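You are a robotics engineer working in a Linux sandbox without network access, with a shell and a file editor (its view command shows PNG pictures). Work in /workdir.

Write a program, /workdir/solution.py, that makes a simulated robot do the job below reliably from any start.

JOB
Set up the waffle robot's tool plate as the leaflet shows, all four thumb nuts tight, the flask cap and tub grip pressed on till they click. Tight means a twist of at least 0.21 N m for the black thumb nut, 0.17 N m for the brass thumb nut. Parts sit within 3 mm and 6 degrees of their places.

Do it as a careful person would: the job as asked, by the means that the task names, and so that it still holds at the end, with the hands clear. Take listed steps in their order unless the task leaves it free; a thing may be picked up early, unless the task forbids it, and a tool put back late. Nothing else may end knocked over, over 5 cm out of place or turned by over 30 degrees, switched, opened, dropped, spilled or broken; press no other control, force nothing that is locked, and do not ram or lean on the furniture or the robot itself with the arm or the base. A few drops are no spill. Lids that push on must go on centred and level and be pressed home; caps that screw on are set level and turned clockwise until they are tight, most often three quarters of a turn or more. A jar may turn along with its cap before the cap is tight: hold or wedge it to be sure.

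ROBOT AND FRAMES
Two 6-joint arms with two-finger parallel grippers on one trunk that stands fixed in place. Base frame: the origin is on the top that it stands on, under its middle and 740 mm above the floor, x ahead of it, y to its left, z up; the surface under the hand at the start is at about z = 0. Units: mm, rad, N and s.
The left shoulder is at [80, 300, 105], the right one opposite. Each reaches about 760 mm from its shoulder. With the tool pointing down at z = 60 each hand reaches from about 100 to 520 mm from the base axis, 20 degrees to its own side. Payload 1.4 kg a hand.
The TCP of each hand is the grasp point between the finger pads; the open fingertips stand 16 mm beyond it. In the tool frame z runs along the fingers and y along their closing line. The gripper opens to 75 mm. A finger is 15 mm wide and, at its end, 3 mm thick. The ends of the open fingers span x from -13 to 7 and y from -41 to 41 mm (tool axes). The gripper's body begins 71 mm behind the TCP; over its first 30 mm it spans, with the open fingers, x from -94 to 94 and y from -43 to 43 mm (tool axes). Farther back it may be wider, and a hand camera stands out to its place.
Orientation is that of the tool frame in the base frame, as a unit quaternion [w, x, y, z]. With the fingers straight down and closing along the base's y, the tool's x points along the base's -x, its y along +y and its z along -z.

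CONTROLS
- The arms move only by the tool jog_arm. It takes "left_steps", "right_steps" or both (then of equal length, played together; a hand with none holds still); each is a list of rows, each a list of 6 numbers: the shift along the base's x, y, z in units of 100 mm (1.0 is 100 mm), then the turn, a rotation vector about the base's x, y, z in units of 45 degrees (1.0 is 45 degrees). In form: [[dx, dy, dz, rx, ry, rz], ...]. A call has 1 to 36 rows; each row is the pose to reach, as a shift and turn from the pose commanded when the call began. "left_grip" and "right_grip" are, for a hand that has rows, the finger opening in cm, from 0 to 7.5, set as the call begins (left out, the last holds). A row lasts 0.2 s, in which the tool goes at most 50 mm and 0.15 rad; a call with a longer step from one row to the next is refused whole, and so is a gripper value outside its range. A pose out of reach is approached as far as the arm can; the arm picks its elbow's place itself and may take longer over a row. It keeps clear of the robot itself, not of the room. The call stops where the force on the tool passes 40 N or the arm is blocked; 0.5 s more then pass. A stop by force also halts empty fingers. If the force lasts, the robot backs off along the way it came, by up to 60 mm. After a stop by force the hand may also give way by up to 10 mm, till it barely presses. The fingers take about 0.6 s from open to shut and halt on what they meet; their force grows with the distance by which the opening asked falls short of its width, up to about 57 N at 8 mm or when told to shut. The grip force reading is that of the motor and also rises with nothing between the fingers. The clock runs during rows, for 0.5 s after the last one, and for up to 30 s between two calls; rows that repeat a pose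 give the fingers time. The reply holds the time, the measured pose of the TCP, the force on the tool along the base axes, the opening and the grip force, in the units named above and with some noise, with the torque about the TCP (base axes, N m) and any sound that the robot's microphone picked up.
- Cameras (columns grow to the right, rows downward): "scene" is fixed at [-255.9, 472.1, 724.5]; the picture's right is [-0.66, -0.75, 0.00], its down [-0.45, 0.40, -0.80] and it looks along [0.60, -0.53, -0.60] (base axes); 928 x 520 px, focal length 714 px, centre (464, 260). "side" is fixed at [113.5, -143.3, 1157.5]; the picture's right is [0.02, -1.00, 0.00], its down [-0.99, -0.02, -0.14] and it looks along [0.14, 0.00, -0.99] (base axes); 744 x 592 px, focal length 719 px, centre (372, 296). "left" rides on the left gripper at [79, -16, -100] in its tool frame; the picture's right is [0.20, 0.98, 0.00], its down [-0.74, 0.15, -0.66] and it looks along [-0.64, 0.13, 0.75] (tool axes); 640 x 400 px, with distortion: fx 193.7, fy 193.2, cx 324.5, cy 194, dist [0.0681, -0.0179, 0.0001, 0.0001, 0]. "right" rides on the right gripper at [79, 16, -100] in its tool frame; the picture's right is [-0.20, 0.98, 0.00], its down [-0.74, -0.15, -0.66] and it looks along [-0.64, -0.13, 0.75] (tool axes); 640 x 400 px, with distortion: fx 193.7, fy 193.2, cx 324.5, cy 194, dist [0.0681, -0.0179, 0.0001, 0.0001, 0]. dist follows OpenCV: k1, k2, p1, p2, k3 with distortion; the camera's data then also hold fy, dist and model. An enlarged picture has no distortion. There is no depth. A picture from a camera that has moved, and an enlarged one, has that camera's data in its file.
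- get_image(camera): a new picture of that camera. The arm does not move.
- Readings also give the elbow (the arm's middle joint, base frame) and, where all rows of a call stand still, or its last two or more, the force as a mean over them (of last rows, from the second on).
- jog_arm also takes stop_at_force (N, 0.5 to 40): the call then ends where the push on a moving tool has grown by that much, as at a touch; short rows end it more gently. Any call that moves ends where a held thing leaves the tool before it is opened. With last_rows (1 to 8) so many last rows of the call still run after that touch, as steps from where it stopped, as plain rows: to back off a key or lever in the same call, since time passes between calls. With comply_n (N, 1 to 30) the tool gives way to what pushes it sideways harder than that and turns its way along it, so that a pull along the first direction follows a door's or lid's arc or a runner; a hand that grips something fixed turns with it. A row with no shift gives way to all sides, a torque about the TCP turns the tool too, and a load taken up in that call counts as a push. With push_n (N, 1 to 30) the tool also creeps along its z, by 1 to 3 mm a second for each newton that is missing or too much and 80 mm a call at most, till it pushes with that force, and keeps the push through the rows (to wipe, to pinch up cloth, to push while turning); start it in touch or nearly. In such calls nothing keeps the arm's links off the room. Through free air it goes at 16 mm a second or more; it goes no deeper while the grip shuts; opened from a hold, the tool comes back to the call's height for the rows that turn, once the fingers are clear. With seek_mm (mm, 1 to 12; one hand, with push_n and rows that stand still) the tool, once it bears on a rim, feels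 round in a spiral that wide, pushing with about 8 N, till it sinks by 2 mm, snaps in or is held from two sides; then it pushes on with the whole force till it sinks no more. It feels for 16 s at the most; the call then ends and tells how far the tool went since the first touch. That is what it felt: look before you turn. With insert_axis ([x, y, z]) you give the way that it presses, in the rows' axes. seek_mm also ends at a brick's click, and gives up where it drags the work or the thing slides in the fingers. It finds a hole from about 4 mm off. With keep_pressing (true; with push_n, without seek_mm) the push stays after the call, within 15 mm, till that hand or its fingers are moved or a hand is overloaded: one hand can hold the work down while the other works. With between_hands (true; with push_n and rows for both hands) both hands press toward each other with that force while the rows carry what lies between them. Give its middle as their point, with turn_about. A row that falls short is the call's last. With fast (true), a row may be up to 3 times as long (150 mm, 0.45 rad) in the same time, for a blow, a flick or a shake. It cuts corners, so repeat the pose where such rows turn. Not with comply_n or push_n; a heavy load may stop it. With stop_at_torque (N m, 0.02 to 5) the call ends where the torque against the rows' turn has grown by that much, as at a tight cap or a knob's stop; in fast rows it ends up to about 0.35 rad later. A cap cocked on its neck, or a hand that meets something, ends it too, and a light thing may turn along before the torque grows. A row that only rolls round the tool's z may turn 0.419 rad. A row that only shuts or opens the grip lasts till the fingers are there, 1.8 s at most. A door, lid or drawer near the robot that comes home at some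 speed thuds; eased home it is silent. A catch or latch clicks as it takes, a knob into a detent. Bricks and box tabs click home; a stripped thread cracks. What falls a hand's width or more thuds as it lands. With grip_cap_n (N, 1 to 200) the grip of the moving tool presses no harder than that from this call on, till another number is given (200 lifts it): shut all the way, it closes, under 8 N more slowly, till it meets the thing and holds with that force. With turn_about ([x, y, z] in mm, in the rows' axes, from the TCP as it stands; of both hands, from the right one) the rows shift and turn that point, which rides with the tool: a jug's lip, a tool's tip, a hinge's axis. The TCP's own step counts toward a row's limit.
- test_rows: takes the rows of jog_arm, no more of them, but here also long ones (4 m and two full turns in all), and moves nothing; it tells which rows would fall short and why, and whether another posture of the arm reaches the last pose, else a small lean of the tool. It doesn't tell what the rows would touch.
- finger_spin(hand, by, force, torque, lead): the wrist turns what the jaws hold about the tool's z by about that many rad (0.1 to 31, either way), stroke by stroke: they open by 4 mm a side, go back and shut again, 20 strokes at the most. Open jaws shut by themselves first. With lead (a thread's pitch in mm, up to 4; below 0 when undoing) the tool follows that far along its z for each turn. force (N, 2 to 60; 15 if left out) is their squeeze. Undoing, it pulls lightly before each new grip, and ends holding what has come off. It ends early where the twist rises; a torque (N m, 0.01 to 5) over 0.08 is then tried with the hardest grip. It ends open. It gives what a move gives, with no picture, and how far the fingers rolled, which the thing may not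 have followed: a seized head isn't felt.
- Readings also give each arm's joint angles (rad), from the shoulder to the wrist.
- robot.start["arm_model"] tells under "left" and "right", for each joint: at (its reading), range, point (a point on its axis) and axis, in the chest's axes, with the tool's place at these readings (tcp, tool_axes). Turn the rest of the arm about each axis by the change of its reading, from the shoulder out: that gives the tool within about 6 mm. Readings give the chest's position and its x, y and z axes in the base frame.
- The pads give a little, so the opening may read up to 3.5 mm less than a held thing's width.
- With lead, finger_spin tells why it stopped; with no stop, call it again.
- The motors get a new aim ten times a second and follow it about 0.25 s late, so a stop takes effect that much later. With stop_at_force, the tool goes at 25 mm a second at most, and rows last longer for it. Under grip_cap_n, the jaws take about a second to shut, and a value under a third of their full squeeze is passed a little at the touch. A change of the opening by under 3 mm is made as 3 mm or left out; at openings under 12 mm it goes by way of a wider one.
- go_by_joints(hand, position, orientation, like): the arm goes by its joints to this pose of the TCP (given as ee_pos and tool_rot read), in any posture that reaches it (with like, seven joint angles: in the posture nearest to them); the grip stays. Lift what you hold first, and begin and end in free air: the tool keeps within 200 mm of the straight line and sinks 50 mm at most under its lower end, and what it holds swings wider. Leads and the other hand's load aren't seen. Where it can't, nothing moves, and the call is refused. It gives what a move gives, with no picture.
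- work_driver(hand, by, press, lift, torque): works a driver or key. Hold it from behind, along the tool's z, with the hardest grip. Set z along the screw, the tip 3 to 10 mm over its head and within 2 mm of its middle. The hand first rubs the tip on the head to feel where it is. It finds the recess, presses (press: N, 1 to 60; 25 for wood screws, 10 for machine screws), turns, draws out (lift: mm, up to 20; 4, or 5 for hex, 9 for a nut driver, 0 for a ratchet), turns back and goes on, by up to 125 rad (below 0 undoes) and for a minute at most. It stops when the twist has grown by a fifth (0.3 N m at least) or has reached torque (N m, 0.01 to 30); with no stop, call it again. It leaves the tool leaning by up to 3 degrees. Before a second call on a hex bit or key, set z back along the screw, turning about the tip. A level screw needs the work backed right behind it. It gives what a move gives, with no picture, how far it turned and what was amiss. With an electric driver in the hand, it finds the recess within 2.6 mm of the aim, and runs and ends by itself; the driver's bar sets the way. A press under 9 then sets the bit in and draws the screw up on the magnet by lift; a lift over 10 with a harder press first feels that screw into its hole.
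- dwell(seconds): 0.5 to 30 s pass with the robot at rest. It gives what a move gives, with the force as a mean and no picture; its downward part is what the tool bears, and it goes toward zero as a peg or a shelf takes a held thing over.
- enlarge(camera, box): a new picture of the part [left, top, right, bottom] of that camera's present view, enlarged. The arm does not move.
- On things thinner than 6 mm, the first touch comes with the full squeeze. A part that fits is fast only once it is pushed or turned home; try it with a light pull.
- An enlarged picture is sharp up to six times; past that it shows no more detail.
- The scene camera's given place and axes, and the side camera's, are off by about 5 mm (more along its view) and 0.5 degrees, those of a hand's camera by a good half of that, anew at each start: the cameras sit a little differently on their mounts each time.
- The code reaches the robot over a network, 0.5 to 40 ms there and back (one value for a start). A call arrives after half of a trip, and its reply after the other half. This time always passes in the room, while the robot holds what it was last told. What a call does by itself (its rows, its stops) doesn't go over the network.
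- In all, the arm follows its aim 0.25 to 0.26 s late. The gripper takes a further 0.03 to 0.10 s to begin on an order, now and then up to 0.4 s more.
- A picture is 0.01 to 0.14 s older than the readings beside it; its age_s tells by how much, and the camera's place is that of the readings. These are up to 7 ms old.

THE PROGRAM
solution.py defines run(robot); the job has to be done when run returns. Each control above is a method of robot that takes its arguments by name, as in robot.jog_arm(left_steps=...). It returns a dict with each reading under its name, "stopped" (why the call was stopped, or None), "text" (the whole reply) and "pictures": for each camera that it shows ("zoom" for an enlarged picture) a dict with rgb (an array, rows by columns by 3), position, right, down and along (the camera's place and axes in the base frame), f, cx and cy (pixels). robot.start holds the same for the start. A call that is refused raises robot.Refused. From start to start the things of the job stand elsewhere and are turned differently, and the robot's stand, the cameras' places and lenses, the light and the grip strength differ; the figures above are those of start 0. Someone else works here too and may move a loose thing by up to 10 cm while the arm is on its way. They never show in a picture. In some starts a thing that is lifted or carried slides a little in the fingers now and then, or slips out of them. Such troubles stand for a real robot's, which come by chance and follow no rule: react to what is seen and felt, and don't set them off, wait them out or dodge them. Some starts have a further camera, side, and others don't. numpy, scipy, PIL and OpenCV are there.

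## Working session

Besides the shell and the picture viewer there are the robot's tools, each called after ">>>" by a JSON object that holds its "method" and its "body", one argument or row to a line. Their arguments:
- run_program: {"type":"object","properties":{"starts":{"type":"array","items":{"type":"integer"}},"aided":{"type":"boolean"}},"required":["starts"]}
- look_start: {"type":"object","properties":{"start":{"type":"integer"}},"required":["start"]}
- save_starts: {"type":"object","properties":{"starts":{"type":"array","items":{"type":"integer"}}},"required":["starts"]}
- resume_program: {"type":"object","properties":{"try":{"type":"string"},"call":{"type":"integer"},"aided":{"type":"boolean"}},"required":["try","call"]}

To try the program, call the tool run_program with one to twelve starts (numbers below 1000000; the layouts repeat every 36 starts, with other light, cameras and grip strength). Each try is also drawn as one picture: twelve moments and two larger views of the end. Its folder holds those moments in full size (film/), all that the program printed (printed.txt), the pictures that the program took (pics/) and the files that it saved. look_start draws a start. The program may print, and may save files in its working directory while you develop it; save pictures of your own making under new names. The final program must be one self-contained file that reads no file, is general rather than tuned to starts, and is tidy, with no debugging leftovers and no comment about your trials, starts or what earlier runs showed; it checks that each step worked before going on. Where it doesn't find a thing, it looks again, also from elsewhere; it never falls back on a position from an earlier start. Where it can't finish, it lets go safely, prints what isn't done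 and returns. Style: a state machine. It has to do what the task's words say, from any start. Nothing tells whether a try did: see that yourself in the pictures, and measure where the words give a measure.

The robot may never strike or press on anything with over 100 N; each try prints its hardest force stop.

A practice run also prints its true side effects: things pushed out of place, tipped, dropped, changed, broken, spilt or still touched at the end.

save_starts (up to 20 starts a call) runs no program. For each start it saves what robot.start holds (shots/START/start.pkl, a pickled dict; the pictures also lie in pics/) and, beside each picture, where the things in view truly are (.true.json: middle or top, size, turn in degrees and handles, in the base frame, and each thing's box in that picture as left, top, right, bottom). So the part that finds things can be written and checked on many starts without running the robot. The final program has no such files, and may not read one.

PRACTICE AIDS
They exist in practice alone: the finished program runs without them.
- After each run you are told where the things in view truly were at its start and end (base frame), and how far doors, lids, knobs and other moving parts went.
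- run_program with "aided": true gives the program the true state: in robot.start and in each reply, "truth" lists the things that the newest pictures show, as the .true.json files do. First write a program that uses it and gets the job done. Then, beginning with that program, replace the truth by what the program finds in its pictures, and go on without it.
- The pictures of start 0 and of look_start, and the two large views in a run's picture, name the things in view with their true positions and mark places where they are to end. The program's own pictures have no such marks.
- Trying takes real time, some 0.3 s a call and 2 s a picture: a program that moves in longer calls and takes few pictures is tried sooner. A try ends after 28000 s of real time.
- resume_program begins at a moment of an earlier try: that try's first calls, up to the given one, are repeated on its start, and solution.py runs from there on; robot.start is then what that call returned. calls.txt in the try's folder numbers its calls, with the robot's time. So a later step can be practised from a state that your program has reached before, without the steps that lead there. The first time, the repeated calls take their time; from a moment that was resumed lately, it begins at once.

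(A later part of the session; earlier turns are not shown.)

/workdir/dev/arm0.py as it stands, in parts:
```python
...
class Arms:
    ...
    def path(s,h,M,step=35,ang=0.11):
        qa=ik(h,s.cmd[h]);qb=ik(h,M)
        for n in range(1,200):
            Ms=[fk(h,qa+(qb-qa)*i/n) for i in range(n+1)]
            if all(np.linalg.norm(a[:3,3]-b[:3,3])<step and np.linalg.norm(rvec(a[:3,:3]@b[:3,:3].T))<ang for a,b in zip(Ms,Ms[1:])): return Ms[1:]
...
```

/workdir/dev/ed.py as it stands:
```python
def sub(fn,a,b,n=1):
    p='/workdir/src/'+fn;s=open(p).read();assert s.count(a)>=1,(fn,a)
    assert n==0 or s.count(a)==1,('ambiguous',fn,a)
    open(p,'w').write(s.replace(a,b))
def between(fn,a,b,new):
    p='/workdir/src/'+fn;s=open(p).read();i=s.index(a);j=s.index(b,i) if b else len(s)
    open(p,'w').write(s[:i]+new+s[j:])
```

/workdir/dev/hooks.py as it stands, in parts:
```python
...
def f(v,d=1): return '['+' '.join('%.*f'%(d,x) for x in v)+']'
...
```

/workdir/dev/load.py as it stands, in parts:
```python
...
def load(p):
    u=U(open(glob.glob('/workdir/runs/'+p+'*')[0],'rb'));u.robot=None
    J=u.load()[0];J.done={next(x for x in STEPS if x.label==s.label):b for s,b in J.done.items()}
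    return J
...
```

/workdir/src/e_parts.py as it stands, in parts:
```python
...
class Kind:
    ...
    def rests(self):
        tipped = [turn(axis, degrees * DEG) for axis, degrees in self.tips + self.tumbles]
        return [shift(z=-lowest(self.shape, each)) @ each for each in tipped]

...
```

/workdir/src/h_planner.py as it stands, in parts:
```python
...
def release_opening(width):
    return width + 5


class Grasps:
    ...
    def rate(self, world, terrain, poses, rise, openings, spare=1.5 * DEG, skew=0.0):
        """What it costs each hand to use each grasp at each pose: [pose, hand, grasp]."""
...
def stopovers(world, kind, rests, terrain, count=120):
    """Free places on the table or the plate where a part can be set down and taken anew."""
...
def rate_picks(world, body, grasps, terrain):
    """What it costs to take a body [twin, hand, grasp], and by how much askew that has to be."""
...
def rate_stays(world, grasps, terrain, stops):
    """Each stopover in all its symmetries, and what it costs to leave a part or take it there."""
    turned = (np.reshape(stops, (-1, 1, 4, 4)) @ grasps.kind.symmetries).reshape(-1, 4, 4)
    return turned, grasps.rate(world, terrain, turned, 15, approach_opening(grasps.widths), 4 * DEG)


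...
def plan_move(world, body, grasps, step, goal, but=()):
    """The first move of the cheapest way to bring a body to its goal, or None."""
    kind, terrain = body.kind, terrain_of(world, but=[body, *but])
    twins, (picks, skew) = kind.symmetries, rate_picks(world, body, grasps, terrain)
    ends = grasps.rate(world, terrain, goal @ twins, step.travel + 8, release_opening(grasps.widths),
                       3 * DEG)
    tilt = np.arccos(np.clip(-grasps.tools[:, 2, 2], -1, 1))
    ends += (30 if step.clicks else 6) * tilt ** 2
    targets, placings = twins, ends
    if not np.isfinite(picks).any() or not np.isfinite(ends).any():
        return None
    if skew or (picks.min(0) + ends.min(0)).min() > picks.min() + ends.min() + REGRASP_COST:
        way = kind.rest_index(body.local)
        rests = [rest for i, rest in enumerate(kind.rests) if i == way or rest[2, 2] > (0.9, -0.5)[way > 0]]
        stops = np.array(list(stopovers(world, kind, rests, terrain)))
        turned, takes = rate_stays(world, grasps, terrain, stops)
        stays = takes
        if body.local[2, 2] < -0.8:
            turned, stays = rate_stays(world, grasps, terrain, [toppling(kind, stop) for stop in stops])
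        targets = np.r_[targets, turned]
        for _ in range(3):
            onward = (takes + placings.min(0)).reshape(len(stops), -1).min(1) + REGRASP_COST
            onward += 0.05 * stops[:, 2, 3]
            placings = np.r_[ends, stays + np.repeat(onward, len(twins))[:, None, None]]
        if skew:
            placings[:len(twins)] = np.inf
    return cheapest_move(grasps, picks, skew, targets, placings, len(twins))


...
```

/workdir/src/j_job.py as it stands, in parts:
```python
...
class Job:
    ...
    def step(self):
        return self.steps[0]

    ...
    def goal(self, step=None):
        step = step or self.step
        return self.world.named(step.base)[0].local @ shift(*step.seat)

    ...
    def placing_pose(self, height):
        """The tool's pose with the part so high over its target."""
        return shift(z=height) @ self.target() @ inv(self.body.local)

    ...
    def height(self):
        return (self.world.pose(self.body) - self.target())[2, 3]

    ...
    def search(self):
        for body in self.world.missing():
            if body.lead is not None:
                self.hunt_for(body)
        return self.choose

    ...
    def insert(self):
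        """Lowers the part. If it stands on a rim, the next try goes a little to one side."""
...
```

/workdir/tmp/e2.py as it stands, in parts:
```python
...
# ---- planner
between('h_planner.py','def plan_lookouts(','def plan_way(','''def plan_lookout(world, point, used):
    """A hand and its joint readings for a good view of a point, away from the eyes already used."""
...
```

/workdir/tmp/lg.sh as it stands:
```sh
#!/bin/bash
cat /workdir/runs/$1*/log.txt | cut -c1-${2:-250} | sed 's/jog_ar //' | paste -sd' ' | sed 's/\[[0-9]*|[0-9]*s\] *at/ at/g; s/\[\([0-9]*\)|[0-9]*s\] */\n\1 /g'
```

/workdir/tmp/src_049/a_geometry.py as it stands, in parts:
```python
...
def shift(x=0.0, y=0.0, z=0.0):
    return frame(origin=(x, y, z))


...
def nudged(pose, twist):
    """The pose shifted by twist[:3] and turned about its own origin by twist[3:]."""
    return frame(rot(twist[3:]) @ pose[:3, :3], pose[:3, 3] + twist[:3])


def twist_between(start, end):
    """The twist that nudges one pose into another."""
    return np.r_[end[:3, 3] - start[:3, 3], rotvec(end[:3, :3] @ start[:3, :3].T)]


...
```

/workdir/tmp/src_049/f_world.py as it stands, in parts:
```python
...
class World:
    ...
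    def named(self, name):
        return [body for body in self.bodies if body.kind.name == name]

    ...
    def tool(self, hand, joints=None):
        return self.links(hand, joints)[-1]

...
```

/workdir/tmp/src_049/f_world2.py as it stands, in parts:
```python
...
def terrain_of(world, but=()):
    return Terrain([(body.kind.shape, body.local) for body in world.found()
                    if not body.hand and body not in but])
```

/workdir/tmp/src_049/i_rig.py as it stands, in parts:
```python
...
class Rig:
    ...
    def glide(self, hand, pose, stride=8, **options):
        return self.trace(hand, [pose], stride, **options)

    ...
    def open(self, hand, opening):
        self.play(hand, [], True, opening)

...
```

View /workdir/tmp/o.jpg

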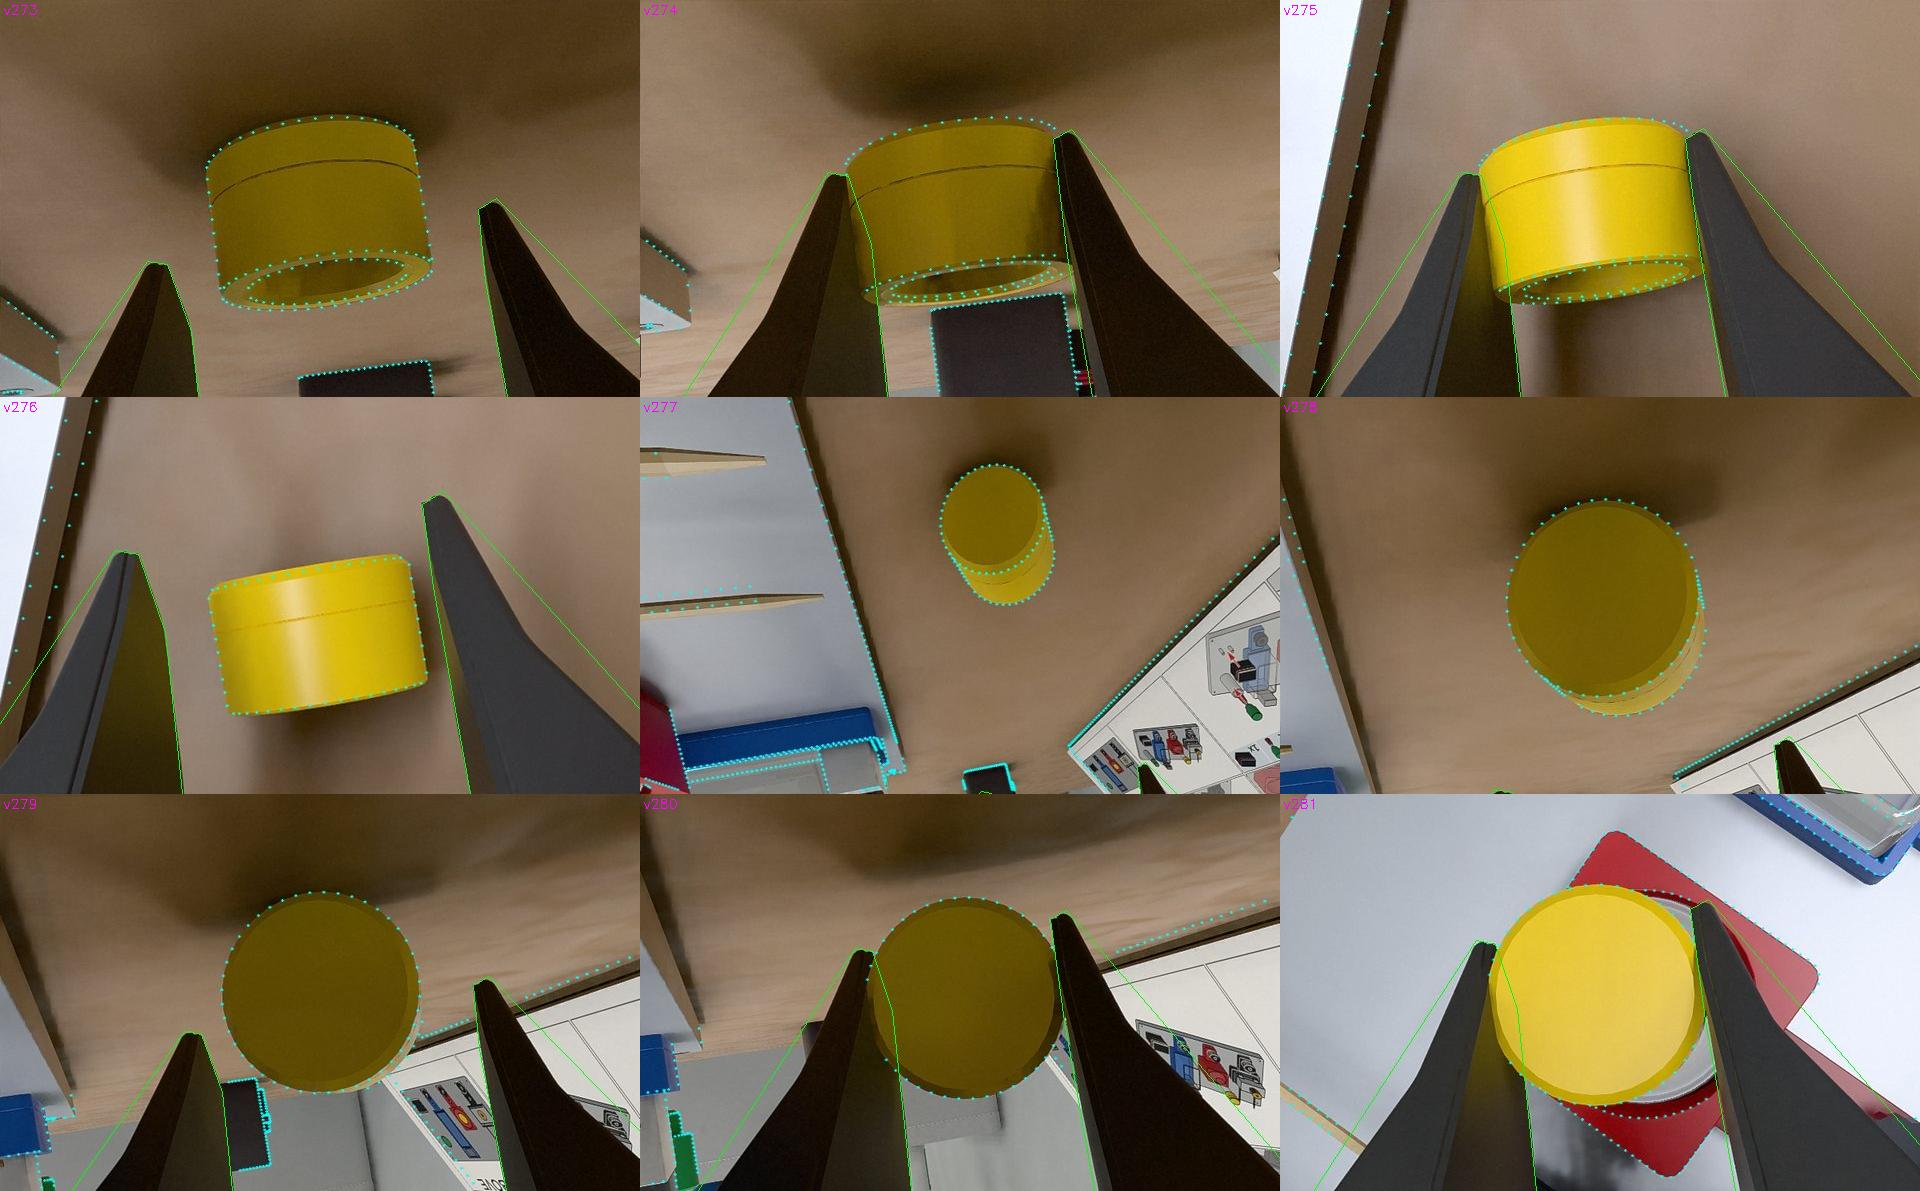

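```bash
cd /workdir; tmp/lg.sh 050_start53 190 | awk '$1>=1031 && $1<=1095' | cut -c1-200
```

```text
1031 view 279 right cap 1.00 stand 0.99 pull 0.94 
1031 GRASP  
1032 r 1 [-0.3 -0.5 -6.6]  -> [455.3 -146.9 22.4] F [0 1 1] M [-0.09 -0.02 0.02] gap 42.8 0.1   t1377  at [0.5 0.5 0.3] 
1033 r 1 [-0.3 -0.2 -4.1]  -> [454.7 -146.8 18.3] F [-0 0 3] M [-0.07 -0.04 0.03] gap 42.8 0.0   t1378  at [-0.0 0.5 0.1] 
1034 r 1 [0.0 0.0 0.0] {'grip_cap_n': 200.0, 'right_grip': 0.0} -> [454.1 -146.8 17.3] F [1 1 2] M [0.05 0.00 -0.06] gap 27.7 53.6   t1379 
1035 r 1 [-0.9 0.3 10.5]  -> [454.1 -147.1 24.7] F [0 0 -3] M [-0.01 -0.07 0.00] gap 27.7 53.4   t1380  at [-0.0 -0.3 -0.6] 
1036 view 280 right brush 0.87 cap 1.00 
1036 held err [155.5 55.4 -73.8][-65.3 96.2 116.9] slide [-1.9 -0.0 -0.2][0.1 0.6 0.0] 
1036 CARRY  
1037 r 36 [-150.5 -67.4 106.5]  -> [303.5 -214.9 134.4] F [-0 -0 2] M [-0.03 -0.02 0.00] gap 27.7 53.7   t1388  at [-0.2 -0.2 1.1] 
1038 view 281 right holder 0.99 cradle 0.96 cap 0.99 
1038 held err [-1.1 -0.5 24.5][-0.2 0.7 -0.3] slide [-1.9 -0.0 -0.2][0.1 0.5 0.0] 
1038 ALIGN  
1039 r 2 [1.2 0.5 -9.3]  -> [304.4 -213.8 124.6] F [-1 -2 0] M [-0.04 0.00 -0.01] gap 27.7 53.1   t1389  at [0.2 0.3 0.1] 
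1040 view 282 right holder 0.99 cradle 0.97 cap 1.00 
1040 held err [-0.4 0.4 14.4][0.2 0.5 0.0] slide [-1.9 -0.0 -0.2][0.1 0.5 0.0] 
1040 INSERT [-0.4 0.4 14.4][0.2 0.5 0.0] 
1041 r 3 [0.1 -0.1 -7.0]  -> [304.5 -213.6 116.8] F [0 1 2] M [0.05 0.04 0.00] gap 27.7 52.5   t1390  at [-0.0 0.3 -0.8] 
1042 r 2 [-0.1 -0.0 -6.0]  -> [304.6 -214.0 111.4] F [-1 -0 2] M [0.01 0.10 -0.03] gap 27.7 53.3   t1391  at [0.2 -0.1 -0.2] 
1042 PRESS [0.1 -0.2 1.3][-0.2 0.1 -0.0] 
1043 r 2 [-0.1 0.0 -3.3]  -> [305.3 -214.6 111.1] F [-0 -1 4] M [0.01 0.09 0.01] gap 27.7 53.0   t1392  at [0.9 -0.7 2.7] 
1044 r 3 [-0.4 0.2 -3.6]  -> [305.7 -215.7 110.9] F [-0 1 6] M [0.03 0.10 0.04] gap 27.7 52.8   t1393  at [1.3 -1.8 5.5] 
1045 r 5 [0.1 -0.1 -3.0]  -> [307.0 -217.2 109.8] F [-1 2 8] M [0.04 0.08 0.03] gap 27.7 52.9   t1395  at [2.7 -3.3 7.4] 
1046 r 6 [-0.1 -0.1 -3.0]  -> [308.1 -217.8 109.8] F [-4 3 7] M [0.00 -0.02 0.01] gap 27.7 52.5   t1397  at [3.8 -3.9 10.4] 
1047 r 8 [0.0 0.1 -3.0]  -> [309.3 -218.8 109.6] F [-3 1 12] M [0.12 0.16 0.01] gap 27.7 53.1   t1399  at [5.0 -4.9 13.2] 
1048 r 9 [-0.0 -0.0 -3.0]  -> [310.5 -220.5 109.4] F [-4 6 13] M [0.07 0.12 0.01] gap 27.7 53.5   t1401  at [6.3 -6.6 16.0] 
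1049 r 4 [-0.2 -0.5 18.9]  -> [304.1 -215.6 111.7] F [-0 3 0] M [0.01 -0.05 -0.01] gap 27.7 53.4   t1403  at [-0.3 -1.7 1.5] 
1049 ALIGN  
1050 r 2 [0.0 -0.2 14.3]  -> [303.8 -215.3 124.8] F [0 -0 -2] M [-0.04 -0.08 0.00] gap 27.7 53.2   t1404  at [-0.7 -1.3 0.3] 
1051 view 283 right holder 0.99 cradle 0.95 cap 0.99 
1051 held err [-0.6 -0.1 15.0][0.1 -0.2 0.4] slide [-2.0 -0.0 -0.2][0.0 0.2 0.0] 
1051 INSERT [-0.6 -0.1 15.0][0.1 -0.2 0.4] 
1052 r 3 [0.4 1.2 -9.7]  -> [304.1 -213.8 116.6] F [0 0 2] M [-0.06 0.03 0.02] gap 27.7 53.2   t1405  at [0.3 0.7 -0.7] 
1053 r 2 [0.3 -0.0 -5.7]  -> [304.4 -213.8 111.5] F [-2 0 3] M [-0.02 0.05 -0.01] gap 27.7 52.8   t1406  at [0.6 0.6 0.2] 
1053 PRESS [0.5 0.6 1.7][-0.0 -0.1 -0.0] 
1054 r 2 [-0.2 0.2 -3.1]  -> [305.8 -214.9 110.8] F [1 0 4] M [-0.01 0.08 0.02] gap 27.7 52.8   t1407  at [2.0 -0.5 2.3] 
1055 r 3 [-0.0 0.0 -2.7]  -> [306.9 -215.1 110.8] F [-0 0 5] M [0.02 0.06 -0.02] gap 27.7 53.2   t1408  at [3.1 -0.7 5.3] 
1056 r 5 [0.0 -0.0 -2.0]  -> [307.4 -216.5 110.2] F [-2 -1 5] M [0.02 0.02 -0.06] gap 27.7 53.2   t1409  at [3.6 -2.1 7.6] 
1057 r 6 [-0.0 -0.0 -4.2]  -> [308.4 -218.0 109.5] F [-3 -2 7] M [0.07 -0.02 0.03] gap 27.7 53.5   t1411  at [4.6 -3.6 9.9] 
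1058 r 8 [-0.0 0.0 -3.0]  -> [309.6 -218.8 109.5] F [-1 5 12] M [0.08 0.10 -0.03] gap 27.7 52.8   t1413  at [5.8 -4.5 12.9] 
1059 r 9 [-0.0 0.0 -3.0]  -> [311.0 -218.9 109.5] F [-2 2 13] M [0.15 0.21 0.04] gap 27.7 52.9   t1416  at [7.2 -4.6 15.9] 
1060 r 3 [-0.1 -0.5 18.8]  -> [305.0 -214.3 111.5] F [-2 -4 -2] M [0.00 -0.12 0.01] gap 27.7 53.6   t1417  at [1.0 0.1 1.3] 
1060 ALIGN  
1061 r 2 [0.2 -0.0 14.2]  -> [304.7 -214.5 124.9] F [-1 -0 -3] M [0.01 -0.09 -0.01] gap 27.7 52.8   t1418  at [0.5 -0.1 0.5] 
1062 view 284 right holder 0.99 cradle 0.99 cap 0.99 
1062 held err [0.5 0.6 14.9][0.1 0.0 -0.0] slide [-2.0 -0.0 -0.2][0.0 0.1 0.0] 
1062 INSERT [0.5 0.6 14.9][0.1 0.0 -0.0] 
1063 r 3 [0.4 0.2 -9.0]  -> [305.1 -214.5 117.3] F [0 2 1] M [-0.10 -0.01 0.03] gap 27.7 53.6   t1419  at [0.7 0.2 -0.2] 
1064 r 2 [-0.3 0.4 -6.5]  -> [305.0 -213.9 111.3] F [-0 -1 2] M [-0.01 -0.01 0.01] gap 27.7 52.3   t1420  at [0.7 0.7 -0.2] 
1064 PRESS [0.9 1.0 1.3][-0.1 0.1 0.0] 
1065 r 2 [-0.2 -0.4 -1.8]  -> [305.2 -215.0 111.3] F [1 3 3] M [-0.02 0.06 0.00] gap 27.7 52.6   t1421  at [1.1 -0.1 3.0] 
1066 r 4 [-0.1 0.1 -4.4]  -> [307.3 -215.3 110.5] F [0 1 7] M [0.00 0.06 0.00] gap 27.7 53.2   t1422  at [3.3 -0.4 5.2] 
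1067 r 5 [0.1 -0.0 -2.1]  -> [307.7 -216.9 109.8] F [1 2 8] M [-0.03 0.04 -0.06] gap 27.7 53.2   t1424  at [3.7 -2.1 7.6] 
1068 r 6 [-0.1 -0.0 -3.9]  -> [309.1 -218.5 109.5] F [-2 -0 9] M [0.09 0.08 0.03] gap 27.7 52.9   t1426  at [5.1 -3.7 10.3] 
1069 r 8 [-0.1 0.0 -3.0]  -> [309.9 -218.6 109.2] F [-3 1 11] M [0.04 0.08 -0.05] gap 27.7 52.5   t1428  at [6.0 -3.9 13.0] 
1070 r 9 [0.0 0.1 -3.0]  -> [311.2 -219.5 109.3] F [-3 5 14] M [0.10 0.19 -0.01] gap 27.7 53.3   t1430  at [7.3 -4.8 16.1] 
1071 r 3 [-0.2 -0.4 18.9]  -> [304.2 -214.4 111.6] F [0 0 0] M [0.04 -0.03 0.01] gap 27.7 53.6   t1431  at [0.1 0.3 1.5] 
1071 ALIGN  
1072 r 2 [0.1 -0.0 14.4]  -> [303.9 -213.7 124.5] F [-0 -0 -2] M [-0.03 -0.08 -0.01] gap 27.7 52.5   t1432  at [-0.4 1.0 0.1] 
1073 view 285 right holder 1.00 cradle 0.98 cap 1.00 
1073 held err [-0.6 1.7 14.5][0.3 0.4 0.1] slide [-2.0 -0.0 -0.2][0.0 -0.1 -0.0] 
1074 r 1 [1.1 -0.9 -0.1]  -> [304.0 -214.1 122.7] F [2 3 0] M [-0.02 0.04 0.01] gap 27.7 52.9   t1433  at [-0.2 0.8 -1.8] 
1075 view 286 right holder 1.00 cradle 0.99 cap 1.00 
1075 held err [-0.6 0.9 12.3][0.4 0.2 0.2] slide [-2.0 -0.0 -0.2][-0.0 -0.3 -0.0] 
1076 r 1 [-0.1 -0.8 0.8]  -> [304.2 -214.3 123.6] F [0 -0 -0] M [0.01 0.05 -0.02] gap 27.7 52.9   t1434  at [-0.2 0.5 -1.1] 
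1077 view 287 right holder 1.00 cradle 0.99 cap 1.00 
1077 held err [-0.6 1.1 13.3][0.4 0.3 -0.1] slide [-2.1 0.0 -0.2][-0.1 -0.4 -0.1] 
1077 INSERT [-0.6 1.1 13.3][0.4 0.3 -0.1] 
1078 r 3 [-0.3 0.2 -7.5]  -> [304.0 -214.7 117.2] F [-0 -1 2] M [0.01 0.09 -0.03] gap 27.7 53.1   t1435  at [0.4 0.3 -0.4] 
1079 r 2 [-0.1 0.1 -6.0]  -> [304.2 -214.4 111.7] F [-1 -1 2] M [0.01 0.09 -0.02] gap 27.7 52.8   t1436  at [0.6 0.5 0.1] 
1079 PRESS [-0.1 0.4 1.6][0.1 0.3 -0.2] 
1080 r 2 [0.7 0.2 -2.8]  -> [305.1 -215.8 111.3] F [-0 2 2] M [0.02 0.03 0.00] gap 27.7 52.7   t1437  at [0.9 -1.0 2.6] 
1081 r 3 [-0.5 0.3 -3.8]  -> [306.1 -215.2 110.6] F [0 -1 7] M [0.03 0.13 -0.03] gap 27.7 52.5   t1438  at [1.9 -0.4 5.0] 
1082 r 5 [0.0 -0.1 -1.8]  -> [307.7 -217.9 110.3] F [1 3 6] M [-0.01 0.12 -0.01] gap 27.7 52.7   t1440  at [3.6 -3.2 7.7] 
1083 r 6 [-0.2 0.2 -4.2]  -> [309.1 -219.1 109.8] F [-0 2 8] M [0.09 0.08 -0.05] gap 27.7 53.1   t1442  at [5.0 -4.5 10.2] 
1084 r 8 [-0.0 0.0 -3.0]  -> [309.9 -219.0 109.5] F [-2 3 8] M [-0.01 0.04 0.01] gap 27.7 53.1   t1444  at [5.9 -4.4 12.9] 
1085 r 9 [0.0 0.1 -3.0]  -> [310.8 -219.8 109.6] F [-3 2 12] M [0.16 0.15 0.04] gap 27.7 53.1   t1446  at [6.8 -5.3 16.0] 
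1086 r 3 [-0.1 -0.7 18.7]  -> [305.1 -214.7 111.6] F [1 2 0] M [0.02 -0.01 -0.01] gap 27.7 52.6   t1447  at [0.9 -0.1 1.3] 
1086 ALIGN  
1087 r 2 [-0.1 0.0 14.2]  -> [304.6 -215.0 125.2] F [1 -1 -2] M [-0.02 -0.05 0.02] gap 27.7 52.8   t1448  at [0.3 -0.4 0.7] 
1088 view 288 right holder 1.00 cradle 0.98 cap 0.99 
1088 held err [0.5 -0.2 15.2][0.1 0.2 0.1] slide [-2.1 0.0 -0.2][-0.1 -0.6 -0.1] 
1088 INSERT [0.5 -0.2 15.2][0.1 0.2 0.1] 
1089 r 3 [1.0 0.3 -9.1]  -> [306.6 -216.2 121.5] F [-0 0 6] M [0.01 0.13 -0.02] gap 27.7 52.9   t1450  at [2.0 -1.2 4.2] 
1089 ALIGN  
1090 r 1 [-1.5 0.2 8.3]  -> [305.2 -214.9 125.0] F [-1 -2 -3] M [0.01 -0.08 -0.02] gap 27.7 53.1   t1450  at [1.1 -0.4 0.6] 
1091 view 289 right holder 0.98 cradle 0.99 cap 0.99 
1091 held err [0.8 -0.2 14.9][-0.0 0.1 -0.2] slide [-2.1 0.0 -0.3][-0.1 -0.8 -0.1] 
1092 r 1 [-0.3 1.0 -0.9]  -> [304.5 -213.2 124.8] F [1 0 2] M [-0.06 -0.01 0.00] gap 27.7 52.9   t1451  at [0.5 0.9 0.3] 
1093 view 290 right holder 1.00 cradle 0.99 cap 1.00 
1093 held err [0.2 0.9 14.6][0.5 0.1 -0.1] slide [-2.1 0.0 -0.3][-0.1 -0.9 -0.1] 
1094 r 1 [-0.4 -0.9 -0.4]  -> [303.2 -214.0 123.4] F [-1 -3 -0] M [-0.02 0.00 0.01] gap 27.7 53.3   t1452  at [-0.8 -0.2 -1.0] 
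1095 view 291 right holder 1.00 cradle 0.99 cap 1.00 
1095 held err [-1.1 0.2 13.3][0.1 0.5 0.0] slide [-2.2 0.0 -0.3][-0.1 -1.0 -0.1] 
1095 INSERT [-1.1 0.2 13.3][0.1 0.5 0.0] 
```

```bash
cd /workdir; cat > tmp/presses.py <<'EOF'
import glob,re,sys
for run in sorted(sum((glob.glob('/workdir/runs/%s_start*'%a) for a in sys.argv[1:]),[])):
    L=open(run+'/log.txt').read().split('\n');out=[];ap=''
    for i,l in enumerate(L):
        if 'APPROACH' in l: ap=' '.join(l.split()[2:7])
        if ' PRESS' in l:
            n=0;last='';at=''
            for j in range(i+1,i+30):
                if re.search(r'\] (ALIGN|RELEASE|!!)',L[j]): break
                if 'jog_ar' in L[j]:
                    n+=1;last=re.search(r'F \[[^]]*\]',L[j])[0];at=L[j+1].split('at')[-1]
                    if 'heard' in L[j]: break
            prev=[re.search(r'F \[[^]]*\]',x)[0] for x in L[i+1:j] if 'jog_ar' in x]
            pat=[x.split('at')[-1] for x in L[i+1:j] if '  at [' in x]
            out.append('%s n%d %s %s %s'%(ap,n,prev[-1] if prev else '',pat[-1] if pat else '','OK' if 'heard' in L[j] else 'no'))
    print(run.split('/')[-1],' | '.join(out[:4]))
EOF
python3 tmp/presses.py 042 043 045 049
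```

```text
Traceback (most recent call last):
  File "/workdir/tmp/presses.py", line 3, in <module>
    L=open(run+'/log.txt').read().split('\n');out=[];ap=''
      ~~~~^^^^^^^^^^^^^^^^
FileNotFoundError: [Errno 2] No such file or directory: '/workdir/runs/042_start37/log.txt'
```

```bash
cd /workdir; sed -i "s#glob.glob('/workdir/runs/%s_start\*'%a)#[p[:-8] for p in glob.glob('/workdir/runs/%s_start*/log.txt'%a)]#" tmp/presses.py; python3 tmp/presses.py '03?' '04?' | cut -c1-330 | grep cap
```

```text
032_start13 grip left w32 tilt 0 n3 F [4 -2 9]  [0.0 0.1 2.7] OK | cap left w29 tilt 20 n2 F [3 -2 6]  [1.2 0.2 2.4] OK | cap left w29 tilt 0 n7 F [-3 1 12]  [1.8 3.5 5.3] no | cap left w29 tilt 0 n7 F [-1 2 13]  [1.5 2.4 5.0] no
033_start16 grip right w32 tilt 0 n3 F [-2 -1 7]  [0.1 -0.0 3.5] OK | cap right w29 tilt 0 n1   OK
033_start17 grip right w32 tilt 0 n2 F [6 -0 9]  [-0.1 0.4 1.2] OK | cap right w29 tilt -10 n2 F [0 1 7]  [1.2 -1.0 1.8] OK
033_start18 grip right w32 tilt 0 n2 F [-4 -3 4]  [0.0 -0.6 1.5] OK | cap left w29 tilt 0 n2 F [-1 -1 6]  [0.2 -0.4 1.4] OK
033_start37 grip left w32 tilt 0 n3 F [0 -1 10]  [-0.4 0.1 2.7] OK | cap left w29 tilt 0 n1   OK
033_start49 grip left w32 tilt 0 n3 F [6 -2 8]  [-0.5 -1.4 3.5] OK | cap left w29 tilt 20 n2 F [2 -1 9]  [1.3 0.1 1.3] OK
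043_start39 grip right w32 tilt 9 n2 F [-2 -1 4]  [-0.6 0.0 1.8] OK | cap right w29 tilt 0 n1   OK
043_start41 grip right w32 tilt 0 n2 F [5 1 7]  [-0.0 -0.1 0.7] OK | cap right w29 tilt 0 n1   OK
043_start44 grip right w32 tilt 0 n3 F [2 0 9]  [-0.8 -0.1 3.2] OK | cap right w29 tilt 0 n1   OK
045_start40 grip right w32 tilt 0 n2 F [6 -0 8]  [0.2 0.1 1.3] OK | cap right w29 tilt 0 n1   OK
045_start42 grip right w32 tilt 9 n3 F [4 3 12]  [-0.4 0.0 3.9] OK | cap left w29 tilt 1 n2 F [3 -0 8]  [-0.5 -0.3 0.2] OK
045_start45 grip right w32 tilt 0 n2 F [5 1 5]  [0.7 0.2 0.6] OK | cap right w29 tilt 0 n2 F [2 3 9]  [0.6 -0.1 1.3] OK
049_start48 grip right w32 tilt 0 n2 F [5 1 6]  [-0.3 -0.1 2.2] OK | cap right w29 tilt 0 n2 F [-1 0 8]  [-0.5 0.0 0.1] OK
049_start51 grip right w32 tilt 0 n2 F [6 2 9]  [-0.1 1.5 1.2] OK | cap right w29 tilt 0 n2 F [3 0 6]  [-0.4 1.0 1.5] OK
049_start54 grip right w32 tilt 0 n3 F [7 3 8]  [0.1 -0.1 2.6] OK | cap left w29 tilt 0 n2 F [2 -3 4]  [0.6 -0.2 1.9] OK
049_start55 grip left w32 tilt 0 n3 F [6 -2 8]  [0.6 0.1 4.0] OK | cap left w29 tilt 0 n2 F [1 1 3]  [0.0 -0.1 0.4] OK
```

```bash
cd /workdir; cat > tmp/t.py <<'EOF'
import sys;sys.path.insert(0,'/workdir/dev')
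from load import *
J=load('050_start53/s1022_choose');w=J.world;b=J.body;g=J.grasps[b.kind];step=J.step;goal=J.goal();kind=b.kind
terrain=terrain_of(w,but=[b]);twins=kind.symmetries;picks,skew=rate_picks(w,b,g,terrain)
ends=g.rate(w,terrain,goal@twins,step.travel+8,release_opening(g.widths),3*DEG)
tilt=np.arccos(np.clip(-g.tools[:,2,2],-1,1))
print('tilts at end',sorted(set(np.round(tilt[np.isfinite(ends).any((0,1))]/DEG))))
ends+=30*tilt**2
print(picks.min(),ends.min(),(picks.min(0)+ends.min(0)).min())
print('pick tilts rel. to part',sorted(set(np.round(tilt[np.isfinite(picks).any((0,1))]/DEG))))
stops=np.array(list(stopovers(w,kind,[kind.rests[0]],terrain)))
turned,takes=rate_stays(w,g,terrain,stops)
print(len(stops),'stop tilts',sorted(set(np.round(tilt[np.isfinite(takes).any((0,1))]/DEG))))
print((picks.min(0)+takes.min(0)).min(),(takes+ends.min(0)).min())
m=plan_move(w,b,g,step,goal);print(m.final,m.hand)
EOF
python3 tmp/t.py
```

```text
tilts at end [np.float64(0.0), np.float64(10.0), np.float64(20.0), np.float64(30.0), np.float64(40.0), np.float64(50.0), np.float64(60.0)]
0.056292658970712936 0.16433368427905842 18.343994869180545
pick tilts rel. to part [np.float64(40.0), np.float64(50.0), np.float64(60.0), np.float64(70.0), np.float64(80.0), np.float64(90.0), np.float64(100.0), np.float64(110.0), np.float64(120.0), np.float64(130.0)]
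15 stop tilts [np.float64(0.0), np.float64(10.0), np.float64(20.0), np.float64(30.0), np.float64(40.0), np.float64(50.0)]
inf 0.168418991910971
True right
```

```bash
cd /workdir; grep -n "def nudged" -A8 src/a_geometry.py; grep -n "def twist_between" -A5 src/a_geometry.py; cat > tmp/e.py <<'EOF'
import sys;sys.path.insert(0,'/workdir/dev')
from ed import *
between('j_job.py','''        """Pushes harder and harder until the click."""''',"        rig.glide(hand, self.placing_pose(self.height()), 3, touching=True)",
'''        """Pushes harder and harder until the click, making up for how the arm gives way sideways."""
        rig, hand = self.rig, self.hand
        start = aim = self.world.tool(hand)
        for _ in range(6):
            if not rig.clicked:
                drift = twist_between(self.world.tool(hand), start) * (1, 1, 0, 1, 1, 0)
                aim = shift(z=-3) @ nudged(aim, drift)
                rig.glide(hand, aim, 2, touching=True)
''')
EOF
python3 tmp/e.py; echo '{"keep":0,"resume":["050_start53/s1022_choose.pkl"],"steps":1}' > dev/cfg.json; grep -c "" runs/050_start53/calls.txt; ls runs/050_start53/*.pkl | head -3; head -3 runs/050_start53/calls.txt | cut -c1-150
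```

```text
57:def nudged(pose, twist):
58-    """The pose shifted by twist[:3] and turned about its own origin by twist[3:]."""
59-    return frame(rot(twist[3:]) @ pose[:3, :3], pose[:3, 3] + twist[:3])
60-
61-
62-def twist_between(start, end):
63-    """The twist that nudges one pose into another."""
64-    return np.r_[end[:3, 3] - start[:3, 3], rotvec(end[:3, :3] @ start[:3, :3].T)]
65-
62:def twist_between(start, end):
63-    """The twist that nudges one pose into another."""
64-    return np.r_[end[:3, 3] - start[:3, 3], rotvec(end[:3, :3] @ start[:3, :3].T)]
65-
66-
67-def lever(offset):
2284
runs/050_start53/s1001_choose.pkl
runs/050_start53/s1022_choose.pkl
runs/050_start53/s1042_press.pkl
1 4.4 s jog_arm
2 7.8 s jog_arm
3 7.9 s get_image
```

>>> {"method": "resume_program", "body": {
  "try": "050_start53",
  "call": 1022
}}

```text
start 53: the program ran to its end; ended at 1405 s after 32 calls; force stops 0; side effects: none; picture: runs/052_start53/film.png
truly, at the start (base frame, mm): fork dock middle [168.0, -33.0, 6.0], turned -60.0 degrees; flask holder middle [441.0, -28.0, 18.0], turned -76.0 degrees; tub cradle middle [184.0, -464.0, 8.0], turned -128.0 degrees; fork body middle [219.0, 134.0, 23.0], turned -13.0 degrees; fork skewer middle [319.0, 68.0, 6.0], turned -87.0 degrees; fork skewer middle [508.0, 91.0, 6.0], turned -101.0 degrees; fork clamp middle [291.0, 205.0, 8.0], turned -99.0 degrees; small flask middle [378.0, -612.0, 46.0], turned 19.0 degrees; small batter tub middle [253.0, -647.0, 23.0], turned -137.0 degrees; corded pull block middle [516.0, -652.0, 16.0], turned 138.0 degrees; oil brush middle [389.0, -441.0, 36.0], turned 115.0 degrees; black thumb nut middle [459.0, -162.0, 8.0], turned -140.0 degrees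; black thumb nut middle [164.0, -174.0, 8.0], turned -19.0 degrees; black thumb nut middle [168.0, -313.0, 8.0], turned -115.0 degrees; brass thumb nut middle [548.0, 6.0, 8.0], turned -9.0 degrees; flask cap middle [453.0, -511.0, 9.0], turned -174.0 degrees
truly, at the end (base frame, mm): fork dock middle [276.0, -125.0, 18.0], turned -90.0 degrees; flask holder middle [279.0, -215.0, 30.0], turned -90.0 degrees; tub cradle middle [315.0, -300.0, 20.0], turned -90.0 degrees; fork body middle [304.0, -125.0, 38.0], turned -89.0 degrees; fork skewer middle [348.0, -106.0, 32.0], turned -90.0 degrees; fork skewer middle [348.0, -144.0, 32.0], turned -90.0 degrees; fork clamp middle [304.0, -125.0, 43.0], turned -91.0 degrees; small flask middle [307.0, -215.0, 62.0], turned 109.0 degrees; small batter tub middle [342.0, -299.0, 39.0], turned -90.0 degrees; corded pull block middle [516.0, -652.0, 16.0], turned 138.0 degrees; oil brush middle [389.0, -441.0, 36.0], turned 115.0 degrees; black thumb nut middle [237.0, -125.0, 30.0], turned 44.0 degrees; black thumb nut middle [237.0, -215.0, 30.0], turned 9.0 degrees; black thumb nut middle [237.0, -300.0, 30.0], turned 140.0 degrees; brass thumb nut middle [304.0, -125.0, 59.0], turned -107.0 degrees; flask cap middle [307.0, -215.0, 105.0], turned 162.0 degrees
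real 60 cpu 7 MB 290
```

```bash
cd /workdir; tmp/lg.sh 052_start53 190 | awk '$1>=1040' | cut -c1-200 | head -20; cat > tmp/e.py <<'EOF'
import sys;sys.path.insert(0,'/workdir/dev')
from ed import *
sub('h_planner.py',"    ends += (30 if step.clicks else 6) * tilt ** 2\n","    ends += 6 * tilt ** 2 + step.clicks * (24 * tilt ** 2 + 15 * (tilt > 25 * DEG))\n")
EOF
python3 tmp/e.py
```

```text
1040 view 282 right holder 1.00 cradle 0.99 cap 0.99 
1040 held err [0.4 1.1 15.0][0.2 -0.0 -0.2] slide [-2.4 -0.1 -0.9][0.1 0.6 0.0] 
1041 r 1 [-0.3 -0.6 1.0]  -> [304.5 -215.5 124.5] F [1 3 1] M [0.01 0.02 -0.03] gap 27.7 52.7   t1392  at [-0.4 -0.6 0.5] 
1042 view 283 right holder 1.00 cradle 1.00 cap 0.99 
1042 held err [-0.7 -0.4 15.0][0.5 -0.2 0.1] slide [-2.3 -0.1 -1.0][0.1 0.5 0.0] 
1043 r 1 [-0.1 -0.2 -0.6]  -> [304.4 -215.8 124.3] F [-2 -2 -0] M [0.04 0.04 0.00] gap 27.7 53.4   t1393  at [-0.6 -0.9 0.2] 
1044 view 284 right holder 1.00 cradle 0.99 cap 0.99 
1044 held err [-0.8 -0.4 14.9][0.3 0.1 0.1] slide [-2.3 -0.1 -1.1][0.1 0.5 0.0] 
1044 INSERT [-0.8 -0.4 14.9][0.3 0.1 0.1] 
1045 r 3 [0.5 0.6 -8.1]  -> [304.8 -215.1 117.1] F [0 1 1] M [-0.03 0.03 0.00] gap 27.7 53.2   t1395  at [-0.1 0.1 0.1] 
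1046 r 3 [-0.1 0.0 -6.0]  -> [304.6 -215.0 110.9] F [1 2 2] M [-0.03 0.00 -0.03] gap 27.7 52.9   t1396  at [-0.2 0.1 -0.1] 
1046 PRESS [-0.3 0.1 1.4][-0.0 0.2 0.1] 
1047 r 2 [-0.3 0.1 -3.1]  -> [305.3 -215.1 110.2] F [1 0 4] M [-0.02 0.08 -0.01] gap 27.7 53.5   t1397  at [0.7 -0.1 2.3] 
1048 r 3 [-1.0 0.3 -2.4]  -> [305.7 -216.2 109.9] F [1 4 5] M [0.00 0.05 -0.04] gap 27.7 52.9   t1398  at [1.9 -1.4 5.0] 
1049 r 5 [-1.1 1.3 -4.2]  -> [305.9 -216.7 108.9] F [-1 4 7] M [0.02 0.08 -0.03] gap 27.7 53.3   t1399  at [3.2 -3.1 6.9] 
1050 r 6 [-1.3 1.8 -2.9]  -> [305.7 -215.7 107.6] F [-3 1 8] M [0.04 0.03 -0.02] gap 27.7 53.4  heard: snap t1401  at [4.3 -3.9 8.6] 
1051 r 1 [3.3 -3.2 9.8]  -> [305.5 -216.6 109.1] F [1 4 2] M [-0.08 -0.07 0.01] gap 27.7 52.4   t1402  at [0.7 -1.6 1.5] 
1051 RELEASE [0.8 -1.7 -0.3][-0.5 -0.3 0.1] 
1052 r 1 [0.0 0.0 0.0] {'right_grip': 3.4} -> [305.0 -216.3 107.6] F [2 2 0] M [-0.05 -0.02 -0.01] gap 33.8 0.0   t1403 
1053 r 4 [0.2 -2.0 28.9]  -> [305.3 -215.8 134.6] F [-1 1 -2] M [0.02 -0.06 0.03] gap 33.8 0.1   t1404  at [0.0 0.6 -1.0] 
```

```bash
cd /workdir; cat > tmp/t.py <<'EOF'
import sys;sys.path.insert(0,'/workdir/dev')
from load import *
for p in ('049_start52/s0555_choose',sorted(glob.glob('/workdir/runs/049_start47/s*_choose.pkl'))[-1][14:]):
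  J=load(p);w=J.world;b=w.named('brass')[0];g=J.grasps[b.kind];kind=b.kind
  if b.local is None: b.local=b.lead
  print(p,f(b.local[:3,3]),f(b.local[:3,2],2))
  terrain=terrain_of(w,but=[b]);twins=b.local@kind.symmetries
  for room in (14,8,6,4,3):
    for dx in (0,-3,-5):
      t0=g.tools.copy();g.tools=t0@shift(x=dx)
      picks=g.rate(w,terrain,twins,5,g.widths+room,0.5*DEG);g.tools=t0
      print(room,dx,np.isfinite(picks).sum(),end=' | ')
    print()
EOF
python3 tmp/t.py
```

```text
049_start52/s0555_choose [337.8 -69.7 12.1] [-0.01 -0.02 1.00]
14 0 0 | 14 -3 0 | 14 -5 0 | 
8 0 0 | 8 -3 20 | 8 -5 21 | 
6 0 2 | 6 -3 34 | 6 -5 35 | 
4 0 5 | 4 -3 42 | 4 -5 59 | 
3 0 14 | 3 -3 48 | 3 -5 64 | 
049_start47/s0669_choose.pkl [327.0 -67.7 30.7] [-0.03 -0.62 -0.79]
14 0 0 | 14 -3 0 | 14 -5 0 | 
8 0 0 | 8 -3 0 | 8 -5 0 | 
6 0 0 | 6 -3 0 | 6 -5 0 | 
4 0 0 | 4 -3 0 | 4 -5 0 | 
3 0 0 | 3 -3 0 | 3 -5 0 | 
```

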